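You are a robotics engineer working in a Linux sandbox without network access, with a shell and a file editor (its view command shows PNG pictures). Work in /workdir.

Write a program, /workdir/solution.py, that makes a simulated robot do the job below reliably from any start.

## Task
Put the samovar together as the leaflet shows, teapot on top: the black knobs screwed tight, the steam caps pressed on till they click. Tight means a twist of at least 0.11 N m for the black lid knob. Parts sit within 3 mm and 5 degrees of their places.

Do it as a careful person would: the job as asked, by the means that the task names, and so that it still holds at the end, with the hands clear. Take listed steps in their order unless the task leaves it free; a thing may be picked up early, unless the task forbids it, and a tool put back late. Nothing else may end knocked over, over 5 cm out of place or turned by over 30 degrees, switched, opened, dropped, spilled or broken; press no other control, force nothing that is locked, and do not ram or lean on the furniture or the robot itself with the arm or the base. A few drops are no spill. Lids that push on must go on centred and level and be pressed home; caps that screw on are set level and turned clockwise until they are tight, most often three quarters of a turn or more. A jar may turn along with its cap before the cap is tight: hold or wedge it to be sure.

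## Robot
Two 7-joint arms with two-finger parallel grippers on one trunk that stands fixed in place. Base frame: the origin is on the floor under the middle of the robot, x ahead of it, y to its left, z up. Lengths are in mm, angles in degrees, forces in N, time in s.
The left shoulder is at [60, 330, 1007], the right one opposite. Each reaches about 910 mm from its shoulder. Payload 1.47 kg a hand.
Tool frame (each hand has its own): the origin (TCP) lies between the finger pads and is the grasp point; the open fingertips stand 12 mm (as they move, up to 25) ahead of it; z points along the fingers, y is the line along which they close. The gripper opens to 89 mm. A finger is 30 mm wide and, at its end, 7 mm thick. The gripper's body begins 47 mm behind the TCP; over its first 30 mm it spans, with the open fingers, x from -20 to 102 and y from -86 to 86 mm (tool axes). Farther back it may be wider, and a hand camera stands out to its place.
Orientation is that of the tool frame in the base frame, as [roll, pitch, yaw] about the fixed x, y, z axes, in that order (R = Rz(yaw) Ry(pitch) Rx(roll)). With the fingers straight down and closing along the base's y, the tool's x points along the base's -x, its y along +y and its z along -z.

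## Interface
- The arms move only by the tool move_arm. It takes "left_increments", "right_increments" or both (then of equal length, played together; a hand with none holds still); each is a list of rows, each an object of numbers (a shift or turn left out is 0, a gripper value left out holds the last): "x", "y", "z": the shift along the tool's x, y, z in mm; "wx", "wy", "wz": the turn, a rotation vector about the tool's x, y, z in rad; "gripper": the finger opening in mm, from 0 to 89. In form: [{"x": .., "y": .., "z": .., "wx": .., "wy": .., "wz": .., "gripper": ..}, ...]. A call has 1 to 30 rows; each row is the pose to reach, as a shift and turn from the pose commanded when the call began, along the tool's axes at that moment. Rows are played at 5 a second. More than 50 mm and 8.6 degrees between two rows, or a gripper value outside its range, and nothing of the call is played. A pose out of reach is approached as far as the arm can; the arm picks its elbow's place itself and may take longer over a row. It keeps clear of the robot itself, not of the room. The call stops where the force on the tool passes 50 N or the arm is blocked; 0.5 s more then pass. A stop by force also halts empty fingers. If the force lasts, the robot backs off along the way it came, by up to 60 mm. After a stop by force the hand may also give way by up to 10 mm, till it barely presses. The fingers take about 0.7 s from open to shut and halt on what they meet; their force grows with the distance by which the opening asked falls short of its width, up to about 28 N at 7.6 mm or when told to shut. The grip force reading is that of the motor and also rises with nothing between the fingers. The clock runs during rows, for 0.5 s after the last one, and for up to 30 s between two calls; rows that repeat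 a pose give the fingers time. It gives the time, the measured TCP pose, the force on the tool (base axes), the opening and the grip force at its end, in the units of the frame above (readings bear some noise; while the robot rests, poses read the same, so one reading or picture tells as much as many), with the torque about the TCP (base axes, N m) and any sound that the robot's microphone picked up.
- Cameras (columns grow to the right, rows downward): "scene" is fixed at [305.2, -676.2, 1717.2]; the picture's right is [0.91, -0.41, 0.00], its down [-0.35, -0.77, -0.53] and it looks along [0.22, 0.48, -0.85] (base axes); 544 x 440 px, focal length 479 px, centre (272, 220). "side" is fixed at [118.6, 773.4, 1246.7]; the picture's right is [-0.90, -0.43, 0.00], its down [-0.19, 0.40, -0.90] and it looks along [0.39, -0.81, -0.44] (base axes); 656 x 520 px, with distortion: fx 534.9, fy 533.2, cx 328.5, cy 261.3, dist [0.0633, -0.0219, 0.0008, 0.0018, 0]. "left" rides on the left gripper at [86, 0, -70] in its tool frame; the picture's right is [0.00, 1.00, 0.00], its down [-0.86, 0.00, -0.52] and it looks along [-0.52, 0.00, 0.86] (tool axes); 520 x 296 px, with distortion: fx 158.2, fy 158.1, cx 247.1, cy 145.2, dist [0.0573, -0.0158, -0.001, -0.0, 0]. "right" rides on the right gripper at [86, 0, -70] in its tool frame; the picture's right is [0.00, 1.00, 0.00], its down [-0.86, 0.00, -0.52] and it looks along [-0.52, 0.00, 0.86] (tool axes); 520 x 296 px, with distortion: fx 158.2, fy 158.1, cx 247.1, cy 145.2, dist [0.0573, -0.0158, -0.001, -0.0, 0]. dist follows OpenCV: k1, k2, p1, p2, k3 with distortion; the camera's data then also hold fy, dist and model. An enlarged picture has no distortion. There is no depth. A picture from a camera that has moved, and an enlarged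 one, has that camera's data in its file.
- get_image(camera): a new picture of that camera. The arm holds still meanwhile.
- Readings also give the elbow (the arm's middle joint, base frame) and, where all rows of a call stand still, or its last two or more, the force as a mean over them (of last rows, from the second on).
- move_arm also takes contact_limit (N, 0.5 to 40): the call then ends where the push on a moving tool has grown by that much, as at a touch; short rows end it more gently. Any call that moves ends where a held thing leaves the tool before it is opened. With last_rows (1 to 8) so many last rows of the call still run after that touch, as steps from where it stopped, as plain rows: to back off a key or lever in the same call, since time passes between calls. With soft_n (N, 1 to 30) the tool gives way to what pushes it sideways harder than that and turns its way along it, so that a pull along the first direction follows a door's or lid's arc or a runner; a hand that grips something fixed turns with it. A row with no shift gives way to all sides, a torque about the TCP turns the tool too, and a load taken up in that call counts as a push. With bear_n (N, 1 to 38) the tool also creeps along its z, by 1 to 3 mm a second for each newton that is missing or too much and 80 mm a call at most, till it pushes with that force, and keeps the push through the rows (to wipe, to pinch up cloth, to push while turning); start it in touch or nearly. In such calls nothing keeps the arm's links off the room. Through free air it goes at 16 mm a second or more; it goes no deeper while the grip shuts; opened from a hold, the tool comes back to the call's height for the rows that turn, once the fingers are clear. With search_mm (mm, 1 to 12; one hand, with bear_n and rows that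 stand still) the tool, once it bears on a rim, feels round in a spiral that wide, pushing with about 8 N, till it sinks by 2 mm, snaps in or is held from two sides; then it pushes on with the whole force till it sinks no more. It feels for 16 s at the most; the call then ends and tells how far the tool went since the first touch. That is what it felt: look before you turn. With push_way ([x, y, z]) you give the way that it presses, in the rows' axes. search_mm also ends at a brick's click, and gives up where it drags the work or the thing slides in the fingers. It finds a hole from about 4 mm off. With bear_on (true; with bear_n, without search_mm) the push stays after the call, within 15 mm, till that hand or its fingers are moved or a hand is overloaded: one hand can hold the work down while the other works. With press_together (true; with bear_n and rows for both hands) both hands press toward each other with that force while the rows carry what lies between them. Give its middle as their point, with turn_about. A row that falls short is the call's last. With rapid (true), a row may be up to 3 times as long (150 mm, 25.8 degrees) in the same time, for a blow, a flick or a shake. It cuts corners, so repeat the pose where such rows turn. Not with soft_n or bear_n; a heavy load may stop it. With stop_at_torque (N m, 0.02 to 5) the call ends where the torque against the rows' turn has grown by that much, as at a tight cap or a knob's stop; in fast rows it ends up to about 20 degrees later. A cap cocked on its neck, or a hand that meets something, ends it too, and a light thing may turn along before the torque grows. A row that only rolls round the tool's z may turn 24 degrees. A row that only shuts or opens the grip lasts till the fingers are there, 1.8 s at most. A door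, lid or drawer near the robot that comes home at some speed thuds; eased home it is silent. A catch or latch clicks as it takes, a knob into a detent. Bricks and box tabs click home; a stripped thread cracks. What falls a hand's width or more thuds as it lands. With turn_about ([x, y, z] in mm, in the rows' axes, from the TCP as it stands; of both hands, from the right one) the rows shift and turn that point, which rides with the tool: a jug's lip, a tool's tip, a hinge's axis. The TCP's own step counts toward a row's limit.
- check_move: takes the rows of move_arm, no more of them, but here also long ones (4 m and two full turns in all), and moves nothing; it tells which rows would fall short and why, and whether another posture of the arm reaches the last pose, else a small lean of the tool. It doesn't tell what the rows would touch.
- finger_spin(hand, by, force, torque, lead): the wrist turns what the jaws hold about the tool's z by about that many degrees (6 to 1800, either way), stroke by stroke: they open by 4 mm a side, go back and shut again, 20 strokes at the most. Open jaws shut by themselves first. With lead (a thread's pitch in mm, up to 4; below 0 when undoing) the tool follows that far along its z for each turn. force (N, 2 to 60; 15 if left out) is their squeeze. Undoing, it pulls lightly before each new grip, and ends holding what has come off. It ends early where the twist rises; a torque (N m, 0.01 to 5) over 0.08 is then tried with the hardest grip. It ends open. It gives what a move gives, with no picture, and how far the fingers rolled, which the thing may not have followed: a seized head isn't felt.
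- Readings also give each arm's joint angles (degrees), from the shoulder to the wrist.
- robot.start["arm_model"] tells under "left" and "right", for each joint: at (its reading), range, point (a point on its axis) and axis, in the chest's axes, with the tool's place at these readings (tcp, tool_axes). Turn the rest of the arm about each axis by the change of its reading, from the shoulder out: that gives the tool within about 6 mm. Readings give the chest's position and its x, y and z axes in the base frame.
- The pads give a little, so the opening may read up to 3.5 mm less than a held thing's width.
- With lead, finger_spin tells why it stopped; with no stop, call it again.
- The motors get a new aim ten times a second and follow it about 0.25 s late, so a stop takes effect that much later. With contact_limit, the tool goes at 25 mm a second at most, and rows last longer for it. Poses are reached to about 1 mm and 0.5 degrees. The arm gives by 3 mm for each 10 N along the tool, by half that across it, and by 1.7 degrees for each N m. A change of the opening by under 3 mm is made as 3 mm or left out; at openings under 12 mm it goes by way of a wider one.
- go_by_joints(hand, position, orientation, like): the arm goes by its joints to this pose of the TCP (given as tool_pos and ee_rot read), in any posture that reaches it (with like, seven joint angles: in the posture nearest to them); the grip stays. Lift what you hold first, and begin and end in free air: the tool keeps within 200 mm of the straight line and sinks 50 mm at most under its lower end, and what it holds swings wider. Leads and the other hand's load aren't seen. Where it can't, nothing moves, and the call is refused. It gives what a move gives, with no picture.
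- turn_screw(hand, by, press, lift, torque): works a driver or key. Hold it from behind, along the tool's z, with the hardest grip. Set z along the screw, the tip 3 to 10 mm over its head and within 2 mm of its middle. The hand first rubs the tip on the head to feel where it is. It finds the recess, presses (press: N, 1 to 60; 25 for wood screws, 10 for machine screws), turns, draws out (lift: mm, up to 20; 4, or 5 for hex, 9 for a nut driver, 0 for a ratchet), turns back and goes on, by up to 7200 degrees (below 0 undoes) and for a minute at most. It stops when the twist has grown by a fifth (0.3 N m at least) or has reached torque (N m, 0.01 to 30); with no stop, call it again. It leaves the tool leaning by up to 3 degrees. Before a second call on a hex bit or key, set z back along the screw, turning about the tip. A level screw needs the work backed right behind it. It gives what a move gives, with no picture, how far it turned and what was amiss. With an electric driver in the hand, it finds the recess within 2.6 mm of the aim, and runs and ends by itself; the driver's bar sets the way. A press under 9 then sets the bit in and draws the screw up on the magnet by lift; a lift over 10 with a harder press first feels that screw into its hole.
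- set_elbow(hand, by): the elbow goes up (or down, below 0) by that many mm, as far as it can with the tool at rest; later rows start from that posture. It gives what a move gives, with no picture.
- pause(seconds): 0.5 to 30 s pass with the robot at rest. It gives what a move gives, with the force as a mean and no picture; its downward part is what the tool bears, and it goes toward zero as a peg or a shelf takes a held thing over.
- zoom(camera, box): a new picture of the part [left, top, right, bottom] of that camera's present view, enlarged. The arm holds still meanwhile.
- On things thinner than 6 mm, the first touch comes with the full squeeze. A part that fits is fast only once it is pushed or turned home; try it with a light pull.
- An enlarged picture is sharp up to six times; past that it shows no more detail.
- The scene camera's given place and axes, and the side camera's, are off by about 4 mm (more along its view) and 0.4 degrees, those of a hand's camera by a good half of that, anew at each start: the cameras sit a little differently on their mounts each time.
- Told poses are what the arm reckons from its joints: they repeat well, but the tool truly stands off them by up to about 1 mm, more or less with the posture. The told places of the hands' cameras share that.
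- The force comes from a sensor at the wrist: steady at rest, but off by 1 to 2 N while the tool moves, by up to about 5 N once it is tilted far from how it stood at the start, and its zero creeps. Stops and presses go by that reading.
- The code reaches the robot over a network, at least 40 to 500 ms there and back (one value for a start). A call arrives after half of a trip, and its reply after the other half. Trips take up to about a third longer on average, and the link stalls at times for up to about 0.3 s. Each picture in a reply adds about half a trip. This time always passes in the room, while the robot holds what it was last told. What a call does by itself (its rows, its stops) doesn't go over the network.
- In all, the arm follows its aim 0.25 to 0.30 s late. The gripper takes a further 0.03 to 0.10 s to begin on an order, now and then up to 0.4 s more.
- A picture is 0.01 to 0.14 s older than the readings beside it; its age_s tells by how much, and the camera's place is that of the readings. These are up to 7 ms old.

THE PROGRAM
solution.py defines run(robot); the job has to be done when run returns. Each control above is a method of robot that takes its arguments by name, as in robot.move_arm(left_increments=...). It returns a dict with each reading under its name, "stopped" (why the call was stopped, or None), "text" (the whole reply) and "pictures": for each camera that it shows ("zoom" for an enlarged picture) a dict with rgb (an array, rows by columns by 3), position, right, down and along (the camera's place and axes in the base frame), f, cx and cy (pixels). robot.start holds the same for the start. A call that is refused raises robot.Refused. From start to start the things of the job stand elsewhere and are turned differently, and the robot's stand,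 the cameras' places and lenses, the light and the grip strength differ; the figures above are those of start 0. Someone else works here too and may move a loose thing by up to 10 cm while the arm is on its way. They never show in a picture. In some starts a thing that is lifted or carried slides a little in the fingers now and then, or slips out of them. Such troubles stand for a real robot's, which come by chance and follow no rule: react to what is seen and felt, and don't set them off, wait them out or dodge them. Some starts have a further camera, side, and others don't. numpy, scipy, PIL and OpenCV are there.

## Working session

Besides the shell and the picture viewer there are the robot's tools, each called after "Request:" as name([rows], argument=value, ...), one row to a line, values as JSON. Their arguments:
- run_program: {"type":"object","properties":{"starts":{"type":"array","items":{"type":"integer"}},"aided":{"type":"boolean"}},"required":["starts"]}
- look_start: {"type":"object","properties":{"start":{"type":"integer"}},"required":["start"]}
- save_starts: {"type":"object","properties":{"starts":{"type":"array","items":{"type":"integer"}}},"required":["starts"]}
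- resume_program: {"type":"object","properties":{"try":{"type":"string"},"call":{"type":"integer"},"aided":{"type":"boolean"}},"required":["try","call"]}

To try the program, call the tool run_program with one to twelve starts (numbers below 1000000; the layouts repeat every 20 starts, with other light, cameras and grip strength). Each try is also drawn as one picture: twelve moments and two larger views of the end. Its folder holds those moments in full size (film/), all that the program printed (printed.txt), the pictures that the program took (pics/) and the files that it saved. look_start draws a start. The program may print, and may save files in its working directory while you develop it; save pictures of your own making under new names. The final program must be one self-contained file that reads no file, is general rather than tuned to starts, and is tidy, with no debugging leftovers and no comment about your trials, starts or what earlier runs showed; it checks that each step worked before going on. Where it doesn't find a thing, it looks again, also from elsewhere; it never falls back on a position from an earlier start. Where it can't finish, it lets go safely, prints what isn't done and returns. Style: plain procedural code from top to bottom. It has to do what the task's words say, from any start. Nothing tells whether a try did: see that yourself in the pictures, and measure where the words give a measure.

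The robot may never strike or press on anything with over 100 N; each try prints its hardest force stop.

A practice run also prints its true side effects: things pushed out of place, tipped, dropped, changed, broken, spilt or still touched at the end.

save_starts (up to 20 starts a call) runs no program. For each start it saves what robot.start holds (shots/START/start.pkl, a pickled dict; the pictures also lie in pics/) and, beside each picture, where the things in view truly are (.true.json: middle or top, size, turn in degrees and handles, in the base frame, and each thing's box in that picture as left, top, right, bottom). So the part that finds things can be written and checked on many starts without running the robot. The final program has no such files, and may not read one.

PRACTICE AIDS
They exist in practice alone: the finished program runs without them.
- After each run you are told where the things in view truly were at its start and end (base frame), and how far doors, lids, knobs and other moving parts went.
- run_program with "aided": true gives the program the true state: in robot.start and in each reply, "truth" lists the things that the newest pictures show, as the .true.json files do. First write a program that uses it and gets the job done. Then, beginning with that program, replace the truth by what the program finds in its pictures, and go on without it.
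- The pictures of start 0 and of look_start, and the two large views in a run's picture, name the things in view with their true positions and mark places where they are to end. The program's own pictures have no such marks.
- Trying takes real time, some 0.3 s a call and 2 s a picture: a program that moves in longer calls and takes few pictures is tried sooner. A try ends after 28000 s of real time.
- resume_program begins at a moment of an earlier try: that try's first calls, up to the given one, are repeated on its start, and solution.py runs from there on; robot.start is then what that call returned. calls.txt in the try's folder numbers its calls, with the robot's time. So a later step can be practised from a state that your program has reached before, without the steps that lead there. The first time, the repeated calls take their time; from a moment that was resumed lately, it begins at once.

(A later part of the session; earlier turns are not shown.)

```bash
cd /workdir && cat dev/h_work.py dev/i_fasten.py
```

```text
# ---------------------------------------------------------------- taking and putting

NUDGES = ((0, 0), (0, 0), (0, 1), (0, -1), (1, 0), (-1, 0), (1.4, 1.4), (-1.4, -1.4), (1.4, -1.4), (-1.4, 1.4))


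def spin_freedom(thing):
    return 0 if SYMMETRY[thing.name] == ROUND and lean(thing.pose) < 10 else 4


def locate(arm, thing):
    """Look closely at a thing that is about to be taken and correct its pose. Tells whether it was there."""
    view, cover = look_at(arm, place(thing.pose, CLOUDS[thing.name]), 16), screens(arm, thing)
    lying = lean(thing.pose) > 10
    freedom = (3, 3, 4, 3, 3) if aloft(thing.name, thing.pose) else (6, 6, 1.5, 4, 4) if lying else (6, 6, 0.3, 0, 0)
    pose, share = fit(view, SHAPES[thing.name], thing.pose, (*freedom, spin_freedom(thing)), cover, 14)
    pose = true_spin(view, thing.name, pose, cover)
    there = share > (0.55 if thing.seated else 0.45) and length(difference(thing.pose, pose)[3:]) < 20
    if there:
        thing.pose = pose
    return there


def check_hold(arm):
    """See how the load sits between the fingers. Tells whether it could be made out there."""
    name, pose = arm.load.name, arm.pose @ arm.hold
    view, cover = look_at(arm, place(pose, CLOUDS[name]), 12), screens(arm, arm.load)
    about = arm.pose @ shift(*place(arm.hold, arm.grip.contact))
    best, best_share = pose, 0.38
    for swing, reach in ((0, 9), (0, 0), (8, 9), (-8, 9), (18, 9), (-18, 9)):
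        guess = about @ turn(y=swing) @ inverse(about) @ pose
        found, share = fit(view, SHAPES[name], guess, (2, 0.5, 2, 0.7, 4, 2), cover, reach, about)
        if share > best_share:
            best, best_share = found, share
        if share > 0.58:
            break
    if best is not pose:
        arm.hold = inverse(arm.pose) @ true_spin(view, name, best, cover)
    return best is not pose


def take(move):
    """Go to a thing and close the fingers on it."""
    def miss(reason):
        arm.shunned.append(arm.aim)
        thing.missing, thing.seated = True, False
        raise Trouble(reason)

    arm, thing, grip = move.arm, move.thing, move.grip
    thing.pose, arm.grip = move.end if thing.seated else move.start, grip
    if wound(arm):
        park(arm)
    travel(arm, thing.pose @ grip.over, grip.wide)
    if not locate(arm, thing):
        miss("it is not where it was")
    arm.way_out = [thing.pose @ grip.near, thing.pose @ grip.over]
    glide(arm, *arm.way_out[::-1])
    if play(arm, [thing.pose @ grip.pose] * 2, contact_limit=3)["stopped"]:
        miss("the fingers met something")
    fingers(arm, 0)
    if not grip.least < arm.opening < grip.width + 3:
        miss("the fingers did not close on it")
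    arm.hold, arm.shut = inverse(arm.pose) @ thing.pose, arm.opening
    arm.hold[1, 3] -= place(arm.hold, grip.contact)[1]


def lift(arm, thing, tool):
    """Draw the load away from where it stood; off the samovar, go on up until it is clear of that."""
    arm.load, arm.knocked, arm.way_out, thing.seated = thing, False, [tool], False
    cloud, balls = place(tool @ arm.hold, CLOUDS[thing.name]), scenery(thing)
    beside = balls[cKDTree(cloud[:, :2]).query(balls[:, :2])[0] < 5, 2]
    rise = beside.max(initial=0) + 12 - cloud[:, 2].min()
    if rise > 0 and thing.pose[2, 3] > cell.table + 60:
        arm.way_out.append(raised(tool, rise))
    glide(arm, *arm.way_out)
    arm.way_out = arm.way_out[-1:]
    check_hold(arm)


def let_go(arm):
    """Open the fingers and draw the hand back."""
    if arm.load:
        arm.load.pose, arm.load = arm.pose @ arm.hold, None
    arm.way_out = [backed(arm.aim, length(arm.grip.near[:3, 3] - arm.grip.pose[:3, 3]) + 25)]
    fingers(arm, arm.grip.slack)
    glide(arm, *arm.way_out)


def set_down(arm, pose):
    """Put the load on the table."""
    thing = arm.load
    travel(arm, raised(pose, LIFT) @ inverse(arm.hold))
    if check_hold(arm):
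        glide(arm, raised(pose, 15) @ inverse(arm.hold))
    play(arm, [raised(pose, -8) @ inverse(arm.hold)], 5, contact_limit=2)
    let_go(arm)
    upright = shift(*thing.pose[:3, 3]) @ turn(z=bearing(thing.pose[:3, 0]))
    thing.pose = resting(thing.name, upright if lean(thing.pose) < 20 else thing.pose)


def sight(arm, goal):
    """Look at the parts that are to take the load and correct their poses. Gives the correction."""
    guides = [thing for thing in cell.things if thing.fitted and thing.name in goal.guides]
    about = shift(*goal.mouth)
    solids = [item for thing in guides for item in posed(SHAPES[thing.name], inverse(about) @ thing.pose)]
    view = look_at(arm, place(about, ring(goal.span, 0, 10)), 6)
    spin = 3 if "lid" in goal.guides else 1 if goal.name == "pan" else 0
    poses = [about @ turn(z=angle) for angle in ((0, -2.5, 2.5, -5) if spin > 1 else (0,))]
    pose, share = best_fit(view, solids, poses, (2, 2, 0.6, 0, 0, spin), screens(arm, *guides), 5)
    if share < 0.35:
        raise Trouble("the samovar is not where it was")
    drift = pose @ inverse(about)
    for thing in cell.things:
        if thing.fitted and (thing.name in goal.guides or "boiler" in goal.guides):
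            thing.pose = raised(drift @ thing.pose, goal.mouth[2] - pose[2, 3])
    goal.mouth = np.r_[pose[:2, 3], goal.mouth[2]]
    return drift


def inward(goal, seat):
    """A small shift from a seat toward the chimney's axis, so that the play of stacked parts does not add up."""
    if not goal.play:
        return np.zeros(2)
    offset = np.mean([fitted(name).pose[:2, 3] for name in ("tube", "lid", "crown")], axis=0) - seat[:2, 3]
    return offset * min(0.6, goal.play / max(length(offset), 1e-6))


def steady_force(arm):
    order("pause", seconds=0.5)
    return arm.force


def caught(arm, goal, hanging):
    """Whether the load has caught and lifts what it went into. If so, it is lowered until it no longer does."""
    for count in range(12):
        if (hanging - steady_force(arm)) @ goal.way < 0.9:
            break
        play(arm, [drawn_out(goal, arm.aim, -1.5)] * 2)
    return count > 0


def slide_home(arm, goal, seat):
    """Line the load up before its seat and slide it in; where it catches, look again and try a little to the side.
    Gives the seat as it was seen."""
    def tool(distance, aside=(0, 0)):
        across = np.column_stack([AHEAD, np.cross(goal.way, AHEAD)]) @ (aside + inward(goal, seat))
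        return shift(*across) @ drawn_out(goal, seat, distance) @ inverse(arm.hold)

    def shortfall():
        return ((arm.pose @ arm.hold)[:3, 3] - seat[:3, 3]) @ goal.way

    height, cell.heard = seat[2, 3], ""
    travel(arm, peeking(goal, tool(goal.entry + 15)))
    for nudge in NUDGES:
        seat = sight(arm, goal) @ raised(seat, height - seat[2, 3])
        if goal.peek:
            glide(arm, tool(goal.entry + 15))
        if not check_hold(arm):
            raise Trouble("it is not in the fingers as it should be")
        arm.way_out = [tool(goal.entry + 15, nudge)]
        glide(arm, tool(goal.entry + 8, nudge), tool(goal.entry + 3, nudge))
        hanging = steady_force(arm)
        for force in (4, 8):
            play(arm, [tool(-goal.beyond, nudge)], 8, contact_limit=force)
            if arm.opening < 3:
                raise Trouble("it left the fingers")
            if caught(arm, goal, hanging):
                return seat
            if not -1.5 < shortfall() < goal.near:
                check_hold(arm)
            if shortfall() < goal.near or "snap" in cell.heard:
                return seat
            if shortfall() > goal.entry - 4:
                break
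        glide(arm, drawn_out(goal, arm.aim, 4))
        if caught(arm, goal, hanging):
            return seat
        clear = drawn_out(goal, arm.aim, goal.entry + 15 - shortfall())
        glide(arm, clear, peeking(goal, clear))
    raise Trouble("it does not slide home")


def seen_pose(arm, thing):
    """How a part that has been let go sits in its seat."""
    view, cover = look_at(arm, place(thing.pose, CLOUDS[thing.name])), screens(arm, thing)
    pose, share = fit(view, SHAPES[thing.name], thing.pose, (2, 2, 1.5, 1, 1, spin_freedom(thing)), cover, 5)
    if share < 0.4:
        raise Trouble("it is not to be seen in its seat")
    return true_spin(view, thing.name, pose, cover)


def inspect(arm, thing):
    error = difference(thing.pose, seen_pose(arm, thing))
    if length(error[:2]) > 3.5 or abs(error[2]) > 2.5 or length(error[3:]) > 4:
        raise Trouble("it does not sit right")
    thing.pose = moved(thing.pose, error * [1, 1, 0, 0, 0, 1])


# ---------------------------------------------------------------- screwing and pressing

TIGHT = 0.16
PITCH = 1.0


def swing_room(arm, point, sense):
    """How far the hand can swing round a knob one way before the fingers get near the chimney."""
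    cloud = np.vstack([place(thing.pose, surface(SHAPES[thing.name], 2)) for thing in others() if thing.fitted])
    near = cloud[np.linalg.norm(cloud - point, axis=1) < 110]
    balls = np.column_stack([near, np.zeros(len(near))])
    for angle in range(4, 68, 4):
        poses = [raised(swung(arm.aim, point, sense * angle), height) for height in (0, -3)]
        if any(strain(arm, pose) == np.inf or arm_gap(arm, pose, opening, balls) < 2
               for pose in poses for opening in (arm.grip.width, arm.grip.slack)):
            break
    return sense * (angle - 4)


def screw_tight(arm):
    """Turn the knob in the fingers clockwise, stroke by stroke, until the wrist feels that it is tight."""
    def stroke(start, end, press):
        angles = np.linspace(start, end, int(abs(end - start) / 8) + 2)[1:]
        depths = press + (turned + (start - angles).clip(0)) * PITCH / 360
        return [swung(raised(middle, -depth), point, each) for each, depth in zip(angles, depths)]

    def twist():
        return arm.torque[2] + np.cross(arm.pose[:3, 3] - point, arm.force)[2] / 1000

    middle, point = arm.pose, (arm.pose @ arm.hold)[:3, 3]
    first, last = swing_room(arm, point, 1), swing_room(arm, point, -1)
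    angle, turned, careful, unloaded = 0.0, 0.0, 0, twist()
    while turned < 1500 and first - last > 10:
        if angle - last < 2:
            fingers(arm, arm.grip.slack)
            glide(arm, *stroke(angle, first, 0))
            angle, unloaded = first, twist()
            fingers(arm, 0)
            if abs(arm.opening - arm.grip.width) > 4:
                raise Trouble("it left the fingers")
        if careful > 0:
            play(arm, stroke(angle, angle - 3, 0) * 2)
            careful -= 1
        elif play(arm, stroke(angle, last, 0.4), stop_at_torque=0.06)["stopped"]:
            careful = 3
        now = difference(middle, arm.pose)[5]
        angle, turned = now, turned + angle - now
        if twist() - unloaded >= TIGHT:
            return
        if twist() - unloaded > 0.05:
            careful = 3
    raise Trouble("it does not get tight")


def square_lid(arm, goal):
    """Tightening a knob turns the lid a little: lead it back by that knob."""
    lid = fitted("lid")
    for _ in range(4):
        fingers(arm, arm.grip.slack)
        sight(arm, goal)
        angle = np.clip(wrap(bearing(cell.boiler.pose[:3, 0]) - bearing(lid.pose[:3, 0]), 180), -6, 6)
        if abs(angle) < 1.2:
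            return
        back = swung(np.eye(4), lid.pose[:3, 3], angle)
        fingers(arm, 0)
        play(arm, [back @ arm.aim] * 3, contact_limit=10)
        for thing in cell.things:
            if thing.fitted and thing.name in goal.guides:
                thing.pose = back @ thing.pose


def fasten_knob(arm, knob, goal):
    screw_tight(arm)
    knob.fitted = True
    try:
        square_lid(arm, goal)
    finally:
        knob.fitted = False


def fasten_cap(arm, cap, goal):
    """Press the cap in the fingers until it clicks; failing that, press it with the shut fingertips."""
    for depth in (9, 14):
        if "snap" not in cell.heard:
            play(arm, [raised(cap.pose, -depth) @ inverse(arm.hold)], 1.5, contact_limit=24)
            play(arm, [raised(arm.pose, 1)])
    if "snap" not in cell.heard:
        let_go(arm)
        top = place(cap.pose, (0, 0, HEIGHTS["cap"]))
        touch = shift(*top - place(arm.aim, (0, 0, fingertip(0)))) @ arm.aim
        glide(arm, raised(touch, 16), opening=0)
        play(arm, [raised(touch, -12)], 2, contact_limit=26)
        glide(arm, raised(touch, 8))
    if "snap" not in cell.heard and seen_pose(arm, cap)[2, 3] > cap.pose[2, 3] + 1.5:
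        raise Trouble("it does not click")


def fasten_pan(arm, pan, goal):
    """The boiler gives way easily: let the pan settle, see how far it really is in, and push it on."""
    for _ in range(4):
        fingers(arm, arm.grip.slack)
        sight(arm, goal)
        pan.pose = goal_of(goal.step).pose
        short = (seen_pose(arm, pan)[:3, 3] - pan.pose[:3, 3]) @ goal.way
        if short < 1:
            return
        fingers(arm, 0)
        play(arm, [drawn_out(goal, arm.aim, -short - 1.5)] * 2, contact_limit=5)
```

```bash
cd /workdir && cat show.sh; for r in runs/029*; do echo "$r $(wc -l < $r/calls.txt) $(tail -1 $r/calls.txt | cut -c1-60) | $(grep -c leant $r/log.txt)"; done; cat runs/029_start94/printed.txt | cut -c1-200 | tail -20
```

```text
#!/bin/bash
# show.sh run [from-pattern [to-pattern]]
f=$(ls -d /workdir/runs/$1*)/log.txt
sed -n "/${2:-.}/,/${3:-NEVERMATCH}/p" $f | grep -v "move_arm.* {} p" | cut -c1-${W:-200}
runs/029_start104 845 845 1435.9 s move_arm | 0
runs/029_start105 483 483 1011.8 s move_arm | 0
runs/029_start109 896 896 1641.8 s move_arm | 0
runs/029_start111 554 554 1140.9 s move_arm | 0
runs/029_start92 562 562 975.9 s move_arm | 0
runs/029_start93 505 505 914.9 s move_arm | 0
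runs/029_start94 724 724 1409.3 s move_arm | 0
runs/029_start95 721 721 1266.4 s move_arm | 0
runs/029_start96 516 516 940.4 s move_arm | 0
runs/029_start97 804 804 1386.4 s move_arm | 0
runs/029_start98 513 513 1109.7 s move_arm | 0
runs/029_start99 521 521 996.4 s move_arm | 0
Trouble with the steam cap: it is not where it was
Trouble with the steam cap: it does not slide home
Done: the samovar is put together.
```

```bash
cd /workdir && grep -n "== state\|Trouble" runs/029_start97/log.txt | cut -c1-120; echo; grep -n "== state\|Trouble" runs/029_start94/log.txt | cut -c1-120; echo; grep -n "== state\|Trouble" runs/029_start104/log.txt | cut -c1-120
```

```text
25:  == state 0 at call 64
35:  == state 1 at call 84
53:  == state 2 at call 124
64:  == state 3 at call 146
74:  == state 4 at call 166
84:  == state 5 at call 189
103:  == state 6 at call 376
119:  == state 7 at call 634
130:  == state 8 at call 655
159:  == state 9 at call 715
169:  == state 10 at call 738
179:  == state 11 at call 760
189:  == state 12 at call 781

26:  == state 0 at call 66
36:  == state 1 at call 87
62:  == state 2 at call 144
72:  == state 3 at call 164
82:  == state 4 at call 185
92:  == state 5 at call 208
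107:  == state 6 at call 293
133:  == state 7 at call 401
145:  == state 8 at call 425
148:Trouble with the steam cap: it is not where it was
219:Trouble with the steam cap: it does not slide home
236:  == state 9 at call 639
246:  == state 10 at call 662
257:  == state 11 at call 684
267:  == state 12 at call 703

24:  == state 0 at call 63
34:  == state 1 at call 83
52:  == state 2 at call 125
62:  == state 3 at call 146
72:  == state 4 at call 165
82:  == state 5 at call 186
97:  == state 6 at call 271
112:  == state 7 at call 353
129:  == state 8 at call 389
196:Trouble with the steam cap: it does not slide home
210:Trouble with the steam cap: stopped in row 5 (left hand): the held thing left the tool
219:Trouble with the steam cap: the fingers met something
283:  == state 9 at call 760
293:  == state 10 at call 780
303:  == state 11 at call 801
314:  == state 12 at call 824
```

```bash
cd /workdir && cat dev/d_arm.py
```

```text
# ---------------------------------------------------------------- the arms

TABLE_HEIGHT = 740.0
AHEAD, UP = np.array([1.0, 0.0, 0.0]), np.array([0.0, 0.0, 1.0])
UPPER_ARM, FOREARM, WRIST_OFFSET, HAND_LENGTH = 297.7, 351.2, 76.0, 247.0
SHORTEST, LONGEST = 215.0, 638.0
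WIDEST = 89.0
EASY_JOINTS = [-50, -25, 0, 115, 0, 88, 0]

cell = SimpleNamespace()


class Trouble(Exception):
    """A step did not go as planned."""


def downward(azimuth, tilt=0.0):
    """The fingers down, the camera toward the azimuth; a positive tilt raises the camera."""
    return turn(z=azimuth) @ turn(x=180) @ turn(y=tilt)


def fingertip(opening):
    return float(np.interp(opening, [0, 15, 30, 50, 70, 89], [24.5, 25.6, 25.2, 23.0, 18.8, 12.4]))


def note(reply):
    for hand, arm in cell.arms.items():
        arm.pose = shift(*reply[hand + "_tool_pos"])
        arm.pose[:3, :3] = Rotation.from_euler("xyz", reply[hand + "_ee_rot"], degrees=True).as_matrix()
        arm.opening, arm.joints = reply[hand + "_opening"], np.array(reply[hand + "_joint angles"], float)
        arm.force = np.array(reply.get(hand + "_mean force", reply[hand + "_contact_force"]), float)
        arm.torque, arm.elbow = np.array(reply[hand + "_torque"], float), reply[hand + "_elbow"]
    cell.heard += str(reply.get("heard") or "")
    return reply


def order(control, **arguments):
    try:
        return note(getattr(cell.robot, control)(**arguments))
    except cell.robot.Refused as refusal:
        raise Trouble(f"the robot refused a move: {refusal}") from None


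def between(start, end, stride=40.0, angle=8.0):
    step = difference(start, end)
    count = max(1, int(np.ceil(max(length(step[:3]) / stride, length(step[3:]) / angle))))
    return [moved(start, step * (index + 1) / count) for index in range(count)]


def play(arm, corners, stride=40.0, opening=None, **options):
    """Send the tool straight from pose to pose, until something stops it. Gives the last reply."""
    poses = [pose for start, end in zip([arm.aim] + corners, corners) for pose in between(start, end, stride)]
    for first in range(0, len(poses), 20):
        rows = []
        for pose in poses[first:first + 20]:
            step = difference(np.eye(4), inverse(arm.aim) @ pose)
            rows.append(dict(zip(("x", "y", "z", "wx", "wy", "wz"), np.r_[step[:3], np.radians(step[3:])].tolist())))
            if opening is not None:
                rows[-1]["gripper"] = float(opening)
        reply = order("move_arm", **{arm.hand + "_increments": rows}, **options)
        miss = difference(pose, arm.pose)
        if reply["stopped"] or abs(miss).max() > 15:
            arm.aim = arm.pose
            break
        if "contact_limit" in options:
            arm.aim = pose
        else:
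            arm.aim = moved(pose, 0.4 * miss) if abs(miss).max() < 1.2 else arm.pose
    return reply


def glide(arm, *corners, **options):
    """A move through free air."""
    reply = play(arm, [*corners, corners[-1]], **options)
    if not reply["stopped"] and 1.5 < abs(difference(corners[-1], arm.pose)).max() < 15:
        reply = play(arm, [corners[-1]] * 2)
    if reply["stopped"]:
        arm.knocked = "force" in reply["stopped"]
        raise Trouble(reply["stopped"].split(";")[0])
    if abs(difference(corners[-1], arm.pose)).max() > 4:
        arm.shunned.append(corners[-1])
        raise Trouble(f"the {arm.hand} hand fell short")


def fingers(arm, opening):
    order("move_arm", **{arm.hand + "_increments": [{"gripper": float(min(opening, WIDEST))}]})


# ---------------------------------------------------------------- reach and room

def square_to(axis, vector):
    """The direction of a vector's part at right angles to an axis."""
    part = vector - (vector @ axis) * axis
    return part / length(part)


def posture(arm, pose):
    """The wrist's distance from the shoulder, its roll and bend, and places along the wrist and forearm."""
    axis = pose[:3, 2]
    flange = pose[:3, 3] - HAND_LENGTH * axis
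    side = square_to(axis, flange - arm.shoulder)
    wrist = flange - WRIST_OFFSET * side
    span = length(wrist - arm.shoulder)
    way = (wrist - arm.shoulder) / span
    along = (UPPER_ARM ** 2 - FOREARM ** 2 + span ** 2) / (2 * span)
    elbow = arm.shoulder + along * way + np.sqrt(max(UPPER_ARM ** 2 - along ** 2, 0)) * square_to(way, UP)
    roll = np.degrees(np.arccos(np.clip(side @ pose[:3, 0], -1, 1)))
    bend = np.degrees(np.arctan2((wrist - elbow) @ side, (wrist - elbow) @ axis))
    return span, roll, bend, np.vstack([flange, np.linspace(wrist, elbow, 8)])


def body_gap(arm, pose, joints):
    """How far places along an arm, and its camera, are from the other arm's shoulder."""
    other = arm.shoulder * (1, -1, 1)
    return min(np.linalg.norm(joints - other, axis=1).min() - 200, length(place(pose, (93, 0, -85)) - other) - 155)


def strain(arm, pose):
    """What a pose costs the arm: nothing in the middle of its range, endless outside it."""
    span, roll, bend, joints = posture(arm, pose)
    across, gap = -arm.side * pose[1, 3], body_gap(arm, pose, joints)
    if not SHORTEST <= span <= LONGEST or roll > 163 or bend < 5 or pose[0, 3] < 170 or gap < 20:
        return np.inf
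    failed = any(length(pose[:3, 3] - other[:3, 3]) < 50 and abs(pose - other)[:3, :3].max() < 0.35
                 for other in arm.shunned)
    return (max(span - 570, 290 - span, 0) / 12 + max(roll - 130, 0) / 6 + max(35 - bend, 0) / 5
            + max(across - 100, 0) / 15 + max(80 - gap, 0) / 6 + 30 * failed)


def hand_boxes(opening):
    """The gripper in the tool frame, as boxes (x, y and z from and to) and how far each is rounded out."""
    tip, half = fingertip(opening), opening / 2
    finger = [(-15, 15, half, half + 7, tip - 40, tip, 0),
              (-8, 8, half + 7, half + 12, tip - 40, tip - 9, 0),
              (-18, 18, half + 2, half + 24, tip - 56, tip - 38, 0),
              (-8, 8, 12, min(88, half + 54), -92, tip - 52, 0)]
    body = [(-24, 24, -56, 56, -80, -47, 0), (-38, 38, -45, 45, -155, -80, 0), (-57, -30, -20, 20, -120, -80, 0),
            (38, 85, -20, 20, -130, -90, 0), (93, 93, -12, 12, -85, -85, 20), (0, 0, 0, 0, -255, -190, 45)]
    return np.array(finger + [(a, b, -d, -c, *rest) for a, b, c, d, *rest in finger] + body, float)


def box_gap(pose, boxes, balls):
    """How far the boxes at a pose are from the nearest of the balls (x, y, z, radius), up to 30 mm."""
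    low, high, rounding = boxes[:, 0:6:2], boxes[:, 1:6:2], boxes[:, 6]
    local = (balls[:, :3] - pose[:3, 3]) @ pose[:3, :3]
    near = ((local > low.min(0) - 50) & (local < high.max(0) + 50)).all(1)
    beyond = np.maximum(low - local[near, None], local[near, None] - high)
    gaps = np.linalg.norm(beyond.clip(0), axis=2) + beyond.max(2).clip(None, 0) - rounding - balls[near, 3:]
    return gaps.min(initial=30.0)


def extent(pose, boxes, way):
    """How far along a direction the boxes at a pose reach."""
    local = way @ pose[:3, :3]
    return way @ pose[:3, 3] + (np.maximum(boxes[:, 0:6:2] * local, boxes[:, 1:6:2] * local).sum(1) + boxes[:, 6]).max()


def from_edge(point):
    """How far inside the table's outline a point is."""
    return np.minimum(point[:2] - cell.top[0], cell.top[1] - point[:2]).min()


def table_gap(pose, boxes):
    """How far the boxes are from the table's top and from the wall behind it."""
    return min(-extent(pose, boxes, -UP) - cell.table, cell.top[1, 0] + 15 - extent(pose, boxes, AHEAD))


def part_box(name):
    return np.r_[np.column_stack([CLOUDS[name].min(0), CLOUDS[name].max(0)]).ravel(), 0][None]


def balls_of(name, pose, radius=0.0):
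    return np.column_stack([place(pose, CLOUDS[name]), np.full(len(CLOUDS[name]), radius)])


def others(*without):
    return [thing for thing in cell.things if thing.pose is not None and all(thing is not each for each in without)]


def fitted(name):
    return next(thing for thing in cell.things if thing.name == name and thing.fitted)


def scenery(*without):
    """Small balls all over what stands about; larger ones where its place is known less well."""
    balls = [balls_of(thing.name, thing.pose, 0 if thing.fitted else 6) for thing in others(*without)]
    return np.vstack(balls + [np.zeros((1, 4))])


def arm_gap(arm, pose, opening, balls):
    joints = posture(arm, pose)[3]
    tall = balls[balls[:, 2] > joints[:, 2].min() - 100]
    forearm = np.linalg.norm(tall[:, None, :3] - joints, axis=2).min(initial=200) - 62
    return min(box_gap(pose, hand_boxes(opening), balls), forearm, body_gap(arm, pose, joints))


def free_gap(arm, pose, opening, balls):
    """How far the arm and its load are from the table and the balls. The higher a load is carried, the farther it
    should keep from the table's edge."""
    gaps = [arm_gap(arm, pose, opening, balls), table_gap(pose, hand_boxes(opening))]
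    if arm.load:
        box = part_box(arm.load.name)
        gaps += [box_gap(pose @ arm.hold, box, balls), table_gap(pose @ arm.hold, box)]
        lack = 0.65 * (-extent(pose @ arm.hold, box, -UP) - cell.table) - from_edge(pose[:3, 3])
        gaps += [10 - min(lack / 150, 1)] if lack > 0 else []
    return min(gaps)


# ---------------------------------------------------------------- travelling

# Steps aside at the ends of a route: back along the tool, outward, round the shoulder and up.
SIDESTEPS = ((0, 0, 0, 0), (45, 0, 0, 35), (0, -70, 0, 10), (0, 0, 9, 10), (0, 0, -9, 10), (0, 60, 0, 10),
             (60, 0, 0, 0), (0, 0, 3.5, 5), (0, 0, -3.5, 5))


def to_polar(arm, pose):
    """Distance and heading from the shoulder, height, and the tool's spin and lean as seen from there."""
    offset = pose[:3, 3] - arm.shoulder
    local = turn(z=-bearing(offset)) @ pose @ turn(x=180)
    swing = np.cross(UP, local[:3, 2])
    swing *= lean(local) / max(length(swing), 1e-9)
    return np.r_[length(offset[:2]), bearing(offset), pose[2, 3], bearing((turn(*-swing) @ local)[:3, 0]), swing[:2]]


def from_polar(arm, values):
    """The pose for such values, drawn in or pushed out to where the arm reaches."""
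    distance, heading, height, spin = values[:4]
    for _ in range(6):
        pose = (shift(*arm.shoulder[:2], height) @ turn(z=heading) @ shift(x=distance) @ turn(*values[4:])
                @ downward(spin))
        span = posture(arm, pose)[0]
        if SHORTEST <= span <= LONGEST:
            break
        distance += np.clip(span, SHORTEST + 2, LONGEST - 2) - span
    return pose


def late_rise(start, end, distance):
    """Two corners that keep a load low until it is within a distance of the end."""
    far = length([end[0] - start[0], np.radians(end[1] - start[1]) * end[0]])
    foot = end + (start - end) * distance / max(far, distance)
    return [np.r_[foot[:2], height, foot[3:]] for height in (start[2], end[2])]


def routes(arm, goal, sidesteps):
    """Ways to a goal round the shoulder, with a step aside at each end: the low ones first, then higher ones and
    ones nearer the robot."""
    ends = np.array([to_polar(arm, pose) for pose in (arm.pose, goal)])
    aside = np.array([to_polar(arm, backed(pose, back)) + (*step, 0, 0, 0)
                      for pose, (back, *step) in zip((arm.pose, goal), sidesteps)])
    roll = arm.joints[6] * arm.side
    ends[0, 3] = roll + wrap(ends[0, 3] - roll)
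    aside[:, 3] = ends[:, 3] + wrap(aside[:, 3] - ends[:, 3])
    lowest = aside[:, 2].min()
    for height in [lowest] + [level for level in cell.table + np.arange(110, 520, 45) if level > lowest + 15]:
        shapes = [(distance, 0, 0) for distance in (np.inf, 480, 340)]
        if arm.load and aside[1, 2] > height + 30:
            shapes = [*product((np.inf, 480), (180, 130), (0, 30, 65)), shapes[0]]
        for distance, late, above in shapes:
            over = [np.r_[end[:2], max(end[2] + more, height), end[3:]] for end, more in zip(aside, (0, above))]
            near = [np.r_[min(end[0], distance), end[1:]] for end in over]
            rise = late_rise(*near, late) if late else []
            corners = [ends[0], aside[0], over[0], near[0], *rise, near[1], over[1], aside[1], ends[1]]
            poses = []
            for start, end in zip(corners, corners[1:]):
                step = end - start
                far = length([step[0], np.radians(step[1]) * max(start[0], end[0]), step[2]])
                count = int(np.ceil(max(far / 32, length([step[1] + step[3], *step[4:]]) / 7) - 0.01))
                poses += [from_polar(arm, start + step * (index + 1) / count) for index in range(count)]
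            yield poses[:-1] + [goal]


def free_route(arm, goal, opening):
    """The first route that keeps well clear of everything, or else the one that keeps clearest."""
    def gap_at(pose):
        key = pose.round(2).tobytes()
        if key not in known:
            known[key] = free_gap(arm, pose, opening, balls) if posture(arm, pose)[0] < LONGEST + 3 else -np.inf
        return known[key]

    balls, known = scenery(arm.load), {}
    wanted = min(25, *(free_gap(arm, end, opening, balls) - 1 for end in (arm.pose, goal)))
    best, best_gap = None, min(wanted, 4) - 3
    for sidesteps in sorted(product(SIDESTEPS, repeat=2), key=lambda pair: sum(map(any, pair))):
        for poses in routes(arm, goal, sidesteps):
            gap = wanted
            for pose in poses[:-1]:
                gap = min(gap, gap_at(pose))
                if gap <= best_gap:
                    break
            if gap > best_gap:
                best, best_gap = poses, gap
            if gap == wanted:
                return best
        if best_gap >= min(wanted - 2, 9):
            break
    if best is None:
        arm.shunned.append(goal)
        raise Trouble(f"there is no free way for the {arm.hand} hand")
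    return best


def raise_elbow(arm):
    """Left to itself the elbow sinks as the tool turns sideways, and the forearm then sweeps low over the table."""
    lack = posture(arm, arm.pose)[3][-1, 2] - arm.elbow[2]
    if lack > 30:
        order("set_elbow", hand=arm.hand, by=float(lack))


def travel(arm, goal, opening=None):
    """Bring the tool to a pose; the other arm makes room first."""
    if cell.working and cell.working is not arm:
        park(cell.working)
    cell.working, arm.way_out = arm, None
    route, done = free_route(arm, goal, max(arm.opening, opening or 0)), 0
    for index in range(len(route)):
        sideways = lean(route[index]) < 140
        if index + 1 == len(route) or sideways and index - done >= 4:
            glide(arm, *route[done:index + 1], opening=opening)
            done = index + 1
            if sideways:
                raise_elbow(arm)


def wound(arm):
    return abs(arm.joints[2]) > 40


def unwind(arm):
    """Set the elbow upright again. Tells whether the arm found a way."""
    angles = Rotation.from_matrix(arm.pose[:3, :3]).as_euler("xyz", degrees=True)
    try:
        order("go_by_joints", hand=arm.hand, position=arm.pose[:3, 3].tolist(), orientation=angles.tolist(),
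              like=EASY_JOINTS)
    except Trouble:
        return False
    arm.aim = arm.pose
    return True


def park(arm):
    """Take the hand out to the side, with the arm in an easy posture."""
    for distance, heading in ((380, 50), (440, 40), (400, 60)):
        travel(arm, from_polar(arm, np.array([distance, heading * arm.side, cell.table + 360, 0, 0, 0])))
        if not wound(arm) or unwind(arm):
            break
    cell.working = None
```

```bash
cd /workdir && sed -n 145,236p runs/029_start94/log.txt | cut -c1-210
```

```text
  == state 8 at call 425
STEP cap final  left [622.4 349.9 770.8 | az -0.0 lean 8.0] [544.3 -58.9 949.3 | az -167.2 lean 8.0] [  7.  44.  52.  67. -46.  73.  55.] real 1131
  fit61 #429 locate cap share 0.08 d[-18.02 -11.97   0.04   0.     0.     0.  ] -> [601.3 337.9 740.9 | az 0.0 lean 0.0]
Trouble with the steam cap: it is not where it was
  recover #429
    #430 t904 pause left n0 {'seconds': 1} p[625.7, 349.9, 803.0] F[0.14, -0.19, -0.04] T[0.05, 0.01, -0.01] o31.8 g0.0  
  look_for cap 8 True [658.5 299.9 755.7 | az 172.0 lean 0.0] L180 1s
  look_for cap 2 True [658.7 301.7 740.9 | az -8.0 lean 0.0] L0 1s
  stock63 #455 missing []
STEP cap final  left [661.7 301.3 770.8 | az -8.0 lean 8.0] [544.3 -58.9 949.3 | az -167.2 lean 8.0] [ 80.  27. -59. 131. -50.  25. 114.] real 1187
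    #458 t971 go_by_joints left n0 {'hand': 'left', 'position': [303.8, 621.2, 1100.5], 'orientation': [179.9, -0.09999999999999377, 50.20000000000002], 'like': [-50, -25, 0, 115, 0, 88, 0]} p[303.4, 621.3, 110
  fit64 #461 locate cap share 0.81 d[-0.73 -0.72 -0.09  0.    0.    0.  ] -> [657.9 301.0 740.8 | az -8.0 lean 0.0]
    #463 t981 move_arm left n2 {'contact_limit': 3} p[661.6, 301.0, 770.7] F[0.3, -0.1, 0.0] T[0.01, 0.03, 0.0] o31.8 g0.0  
  fit65 #466 check_hold cap share 0.75 d[-0.4  -0.08 -0.28 -0.   -0.11  0.01] -> [656.9 301.5 785.4 | az -8.0 lean 0.1]
  fit66 #469 sight cap share 0.64 d[-0.2  -0.18 -0.34  0.    0.    3.55] -> [595.1 -60.2 923.5 | az 3.5 lean 0.0]
  fit67 #470 check_hold cap share 0.76 d[-0.52 -0.14  0.51 -0.   -0.41  0.08] -> [545.9 -58.0 943.0 | az -167.1 lean 0.5]
    #473 t1000 move_arm left n3 {'contact_limit': 4} p[543.7, -62.5, 957.6] F[0.2, -0.3, 0.5] T[0.05, 0.03, 0.0] o16.1 g28.0 stopped in row 2 (left hand): touch 
  caught cap False pull -0.52 lowered 0.0
  fit68 #476 check_hold cap share 0.77 d[-0.02  0.02  0.    0.09  0.14 -0.11] -> [546.8 -61.3 927.8 | az -164.0 lean 0.3]
  caught cap False pull 0.13 lowered 0.2
  fit69 #481 sight cap share 0.67 d[ 0.24  0.21 -0.22  0.    0.   -0.04] -> [595.3 -60.0 923.7 | az -0.0 lean 0.0]
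  fit70 #482 check_hold cap share 0.71 d[-0.01  0.01  0.04  0.1  -0.01 -0.08] -> [546.8 -60.8 943.2 | az -164.0 lean 0.4]
    #485 t1014 move_arm left n3 {'contact_limit': 4} p[544.7, -62.3, 957.3] F[0.1, -0.2, 0.2] T[0.04, 0.02, 0.0] o16.1 g27.9 stopped in row 2 (left hand): touch 
  caught cap False pull -0.25 lowered 0.0
  fit71 #488 check_hold cap share 0.76 d[ 0.    0.01  0.02  0.2   0.1  -0.19] -> [547.8 -61.6 927.6 | az -163.7 lean 0.0]
  caught cap False pull 0.14 lowered 0.1
  fit72 #493 sight cap share 0.68 d[ 0.03 -0.23 -0.32  0.    0.   -0.1 ] -> [595.4 -60.2 923.6 | az -0.1 lean 0.0]
  fit73 #494 check_hold cap share 0.76 d[ 0.03  0.04 -0.04  0.1   0.15 -0.12] -> [547.4 -61.5 942.7 | az -163.8 lean 0.2]
    #497 t1029 move_arm left n3 {'contact_limit': 4} p[544.5, -61.0, 957.4] F[0.3, -0.3, 0.3] T[0.05, 0.04, 0.01] o16.1 g27.7 stopped in row 2 (left hand): touch 
  caught cap False pull -0.31 lowered 0.0
  fit74 #500 check_hold cap share 0.78 d[-0.08 -0.01  0.14  0.24 -0.12 -0.17] -> [547.5 -60.1 927.8 | az -164.0 lean 0.4]
  caught cap False pull 0.25 lowered 0.1
  fit75 #505 sight cap share 0.69 d[ 0.1   0.13 -0.27  0.    0.    0.01] -> [595.5 -60.1 923.6 | az 0.0 lean 0.0]
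  fit76 #506 check_hold cap share 0.73 d[ 0.03  0.05 -0.06  0.14  0.14 -0.15] -> [547.5 -60.1 942.9 | az -164.2 lean 0.5]
    #509 t1044 move_arm left n3 {'contact_limit': 4} p[544.0, -63.0, 957.1] F[0.2, -0.2, 0.4] T[0.03, 0.01, 0.0] o16.1 g28.2 stopped in row 2 (left hand): touch 
  caught cap False pull -0.33 lowered -0.1
  fit77 #512 check_hold cap share 0.75 d[ 0.01  0.    0.04  0.19  0.03 -0.17] -> [547.8 -61.7 927.6 | az -163.8 lean 0.0]
  caught cap False pull 0.06 lowered 0.1
  fit78 #517 sight cap share 0.67 d[-0.12 -0.01 -0.26  0.    0.   -0.04] -> [595.4 -60.1 923.6 | az -0.0 lean 0.0]
  fit79 #518 check_hold cap share 0.73 d[ 0.12  0.1  -0.12  0.11  0.02 -0.1 ] -> [547.6 -62.1 943.4 | az -163.9 lean 0.2]
    #521 t1058 move_arm left n3 {'contact_limit': 4} p[544.8, -61.5, 957.2] F[0.3, -0.3, 0.0] T[0.03, 0.03, 0.01] o16.1 g27.8 stopped in row 2 (left hand): touch 
  caught cap False pull -0.20 lowered 0.0
  fit80 #524 check_hold cap share 0.78 d[-0.1  -0.02  0.17  0.21  0.05 -0.19] -> [548.0 -60.8 927.6 | az -164.1 lean 0.4]
  caught cap False pull 0.19 lowered 0.2
  fit81 #529 sight cap share 0.68 d[ 0.04  0.1  -0.14  0.    0.    0.03] -> [595.4 -60.0 923.7 | az 0.0 lean 0.0]
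  fit82 #530 check_hold cap share 0.75 d[ 0.16  0.11 -0.14  0.25 -0.05 -0.19] -> [548.1 -60.5 943.1 | az -164.3 lean 0.6]
    #533 t1073 move_arm left n3 {'contact_limit': 4} p[543.1, -62.0, 957.1] F[0.4, -0.2, 0.1] T[0.04, 0.04, 0.0] o16.1 g27.7 stopped in row 2 (left hand): touch 
  caught cap False pull -0.13 lowered 0.0
  fit83 #536 check_hold cap share 0.75 d[-0.15 -0.06  0.24  0.35 -0.2  -0.22] -> [546.4 -61.8 927.6 | az -163.7 lean 0.3]
  caught cap False pull 0.24 lowered 0.0
  fit84 #541 sight cap share 0.69 d[ 0.12 -0.05 -0.13  0.    0.    0.03] -> [595.5 -60.0 923.7 | az 0.0 lean 0.0]
  fit85 #542 check_hold cap share 0.67 d[ 0.09  0.07 -0.12  0.13  0.13 -0.14] -> [546.6 -61.5 943.1 | az -163.9 lean 0.3]
    #545 t1088 move_arm left n3 {'contact_limit': 4} p[545.4, -59.7, 956.1] F[0.0, 0.5, 0.1] T[0.06, 0.05, 0.01] o16.1 g27.8 stopped in row 2 (left hand): touch 
  caught cap False pull -0.08 lowered -0.5
  fit86 #548 check_hold cap share 0.73 d[-0.12 -0.06  0.14  0.1   0.05 -0.09] -> [548.4 -59.7 927.1 | az -164.0 lean 0.5]
  caught cap False pull 0.20 lowered 0.0
  fit87 #553 sight cap share 0.72 d[-0.12  0.04 -0.34  0.    0.   -0.09] -> [595.4 -60.0 923.5 | az -0.1 lean 0.0]
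  fit88 #554 check_hold cap share 0.73 d[ 0.11  0.12 -0.1   0.13 -0.15 -0.06] -> [549.0 -59.1 943.3 | az -164.1 lean 0.6]
    #557 t1102 move_arm left n3 {'contact_limit': 4} p[543.1, -62.8, 957.3] F[0.2, -0.2, 0.3] T[0.05, 0.03, 0.01] o16.1 g27.6 stopped in row 2 (left hand): touch 
  caught cap False pull -0.29 lowered 0.0
  fit89 #560 check_hold cap share 0.75 d[-0.21 -0.11  0.21  0.04  0.15 -0.08] -> [546.1 -62.7 927.9 | az -163.7 lean 0.0]
  caught cap False pull 0.21 lowered 0.1
  fit90 #565 sight cap share 0.68 d[ 0.29  0.04 -0.07  0.    0.    0.14] -> [595.7 -60.0 923.8 | az 0.1 lean 0.0]
  fit91 #566 check_hold cap share 0.69 d[ 0.19  0.15 -0.13  0.21 -0.04 -0.15] -> [546.3 -62.1 943.2 | az -163.8 lean 0.2]
    #569 t1117 move_arm left n3 {'contact_limit': 4} p[546.0, -62.6, 957.2] F[0.3, -0.3, 0.4] T[0.03, 0.03, 0.01] o16.1 g27.6 stopped in row 2 (left hand): touch 
  caught cap False pull -0.52 lowered 0.0
  fit92 #572 check_hold cap share 0.76 d[-0.19 -0.13  0.13  0.    0.19 -0.06] -> [548.9 -62.8 927.8 | az -163.8 lean 0.4]
  caught cap False pull 0.05 lowered 0.1
  fit93 #577 sight cap share 0.67 d[-0.26 -0.01 -0.18  0.    0.   -0.01] -> [595.4 -60.0 923.7 | az -0.0 lean 0.0]
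  fit94 #578 check_hold cap share 0.72 d[-0.08  0.01  0.17  0.07 -0.17  0.  ] -> [548.6 -62.5 943.5 | az -163.8 lean 0.3]
    #581 t1131 move_arm left n3 {'contact_limit': 4} p[543.0, -60.2, 957.1] F[0.3, -0.1, 0.4] T[0.01, 0.04, 0.01] o16.1 g28.0 stopped in row 2 (left hand): touch 
  caught cap False pull -0.45 lowered 0.0
  fit95 #584 check_hold cap share 0.73 d[ 0.04  0.   -0.01  0.11 -0.1  -0.05] -> [546.1 -60.1 927.9 | az -163.4 lean 0.4]
  caught cap False pull -0.02 lowered 0.1
Trouble with the steam cap: it does not slide home
  recover #588
    #589 t1141 pause left n0 {'seconds': 1} p[542.9, -59.8, 972.1] F[0.37, -0.24, -0.26] T[0.03, 0.06, 0.01] o16.1 g27.9  
    #590 t1142 move_arm left n1 {'contact_limit': 12} p[542.7, -59.5, 972.0] F[0.3, -0.5, -0.3] T[0.06, 0.06, 0.01] o16.1 g28.4  
  fit96 #593 check_hold cap share 0.74 d[-0.58  0.01 -0.61  0.   -0.23  0.01] -> [657.9 301.9 785.2 | az -8.2 lean 0.4]
    #595 t1155 move_arm left n5 {'contact_limit': 2} p[661.9, 301.4, 770.2] F[0.4, -0.2, 0.1] T[0.01, 0.05, 0.0] o16.1 g27.8 stopped in row 5 (left hand): touch 
  stock97 #616 missing []
STEP cap final  left [661.6 302.3 770.8 | az -7.6 lean 8.0] [544.3 -61.1 949.3 | az -178.7 lean 8.0] [-48. -18.  -2. 114.  -1.  85.   0.] real 1451
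  fit98 #620 locate cap share 0.79 d[ 0.49  0.05 -0.1   0.    0.    0.  ] -> [659.0 302.8 740.8 | az -7.6 lean 0.0]
    #622 t1215 move_arm left n2 {'contact_limit': 3} p[662.3, 302.2, 771.1] F[0.3, -0.3, -0.1] T[0.05, 0.05, -0.01] o31.5 g0.0  
  fit99 #625 check_hold cap share 0.72 d[-0.53 -0.04 -0.28  0.03 -0.1   0.04] -> [658.0 302.6 785.4 | az -7.5 lean 0.2]
  fit100 #628 sight cap share 0.57 d[ 0.73  0.27  0.58  0.    0.   -2.54] -> [596.1 -59.7 924.4 | az -2.5 lean 0.0]
  fit101 #629 check_hold cap share 0.66 d[-0.5  -0.    0.44 -0.14 -0.4   0.12] -> [547.6 -60.5 944.3 | az -178.3 lean 0.3]
    #632 t1235 move_arm left n3 {'contact_limit': 4} p[545.6, -59.3, 956.4] F[0.2, -0.4, -0.1] T[0.05, 0.04, 0.02] o16.1 g27.8 stopped in row 3 (left hand): touch 
  caught cap False pull -0.02 lowered -0.2
    #635 t1240 move_arm left n11 {'contact_limit': 24} p[544.8, -58.6, 949.9] F[-3.5, 4.4, 12.9] T[0.22, 0.06, 0.02] o16.1 g27.6  {'heard': 'snap'}
  fit102 #639 seen_pose cap share 0.78 d[-0.41  0.27  0.16  0.09 -0.17  0.  ] -> [547.7 -58.4 919.5 | az 178.8 lean 0.2]
  == state 9 at call 639
```

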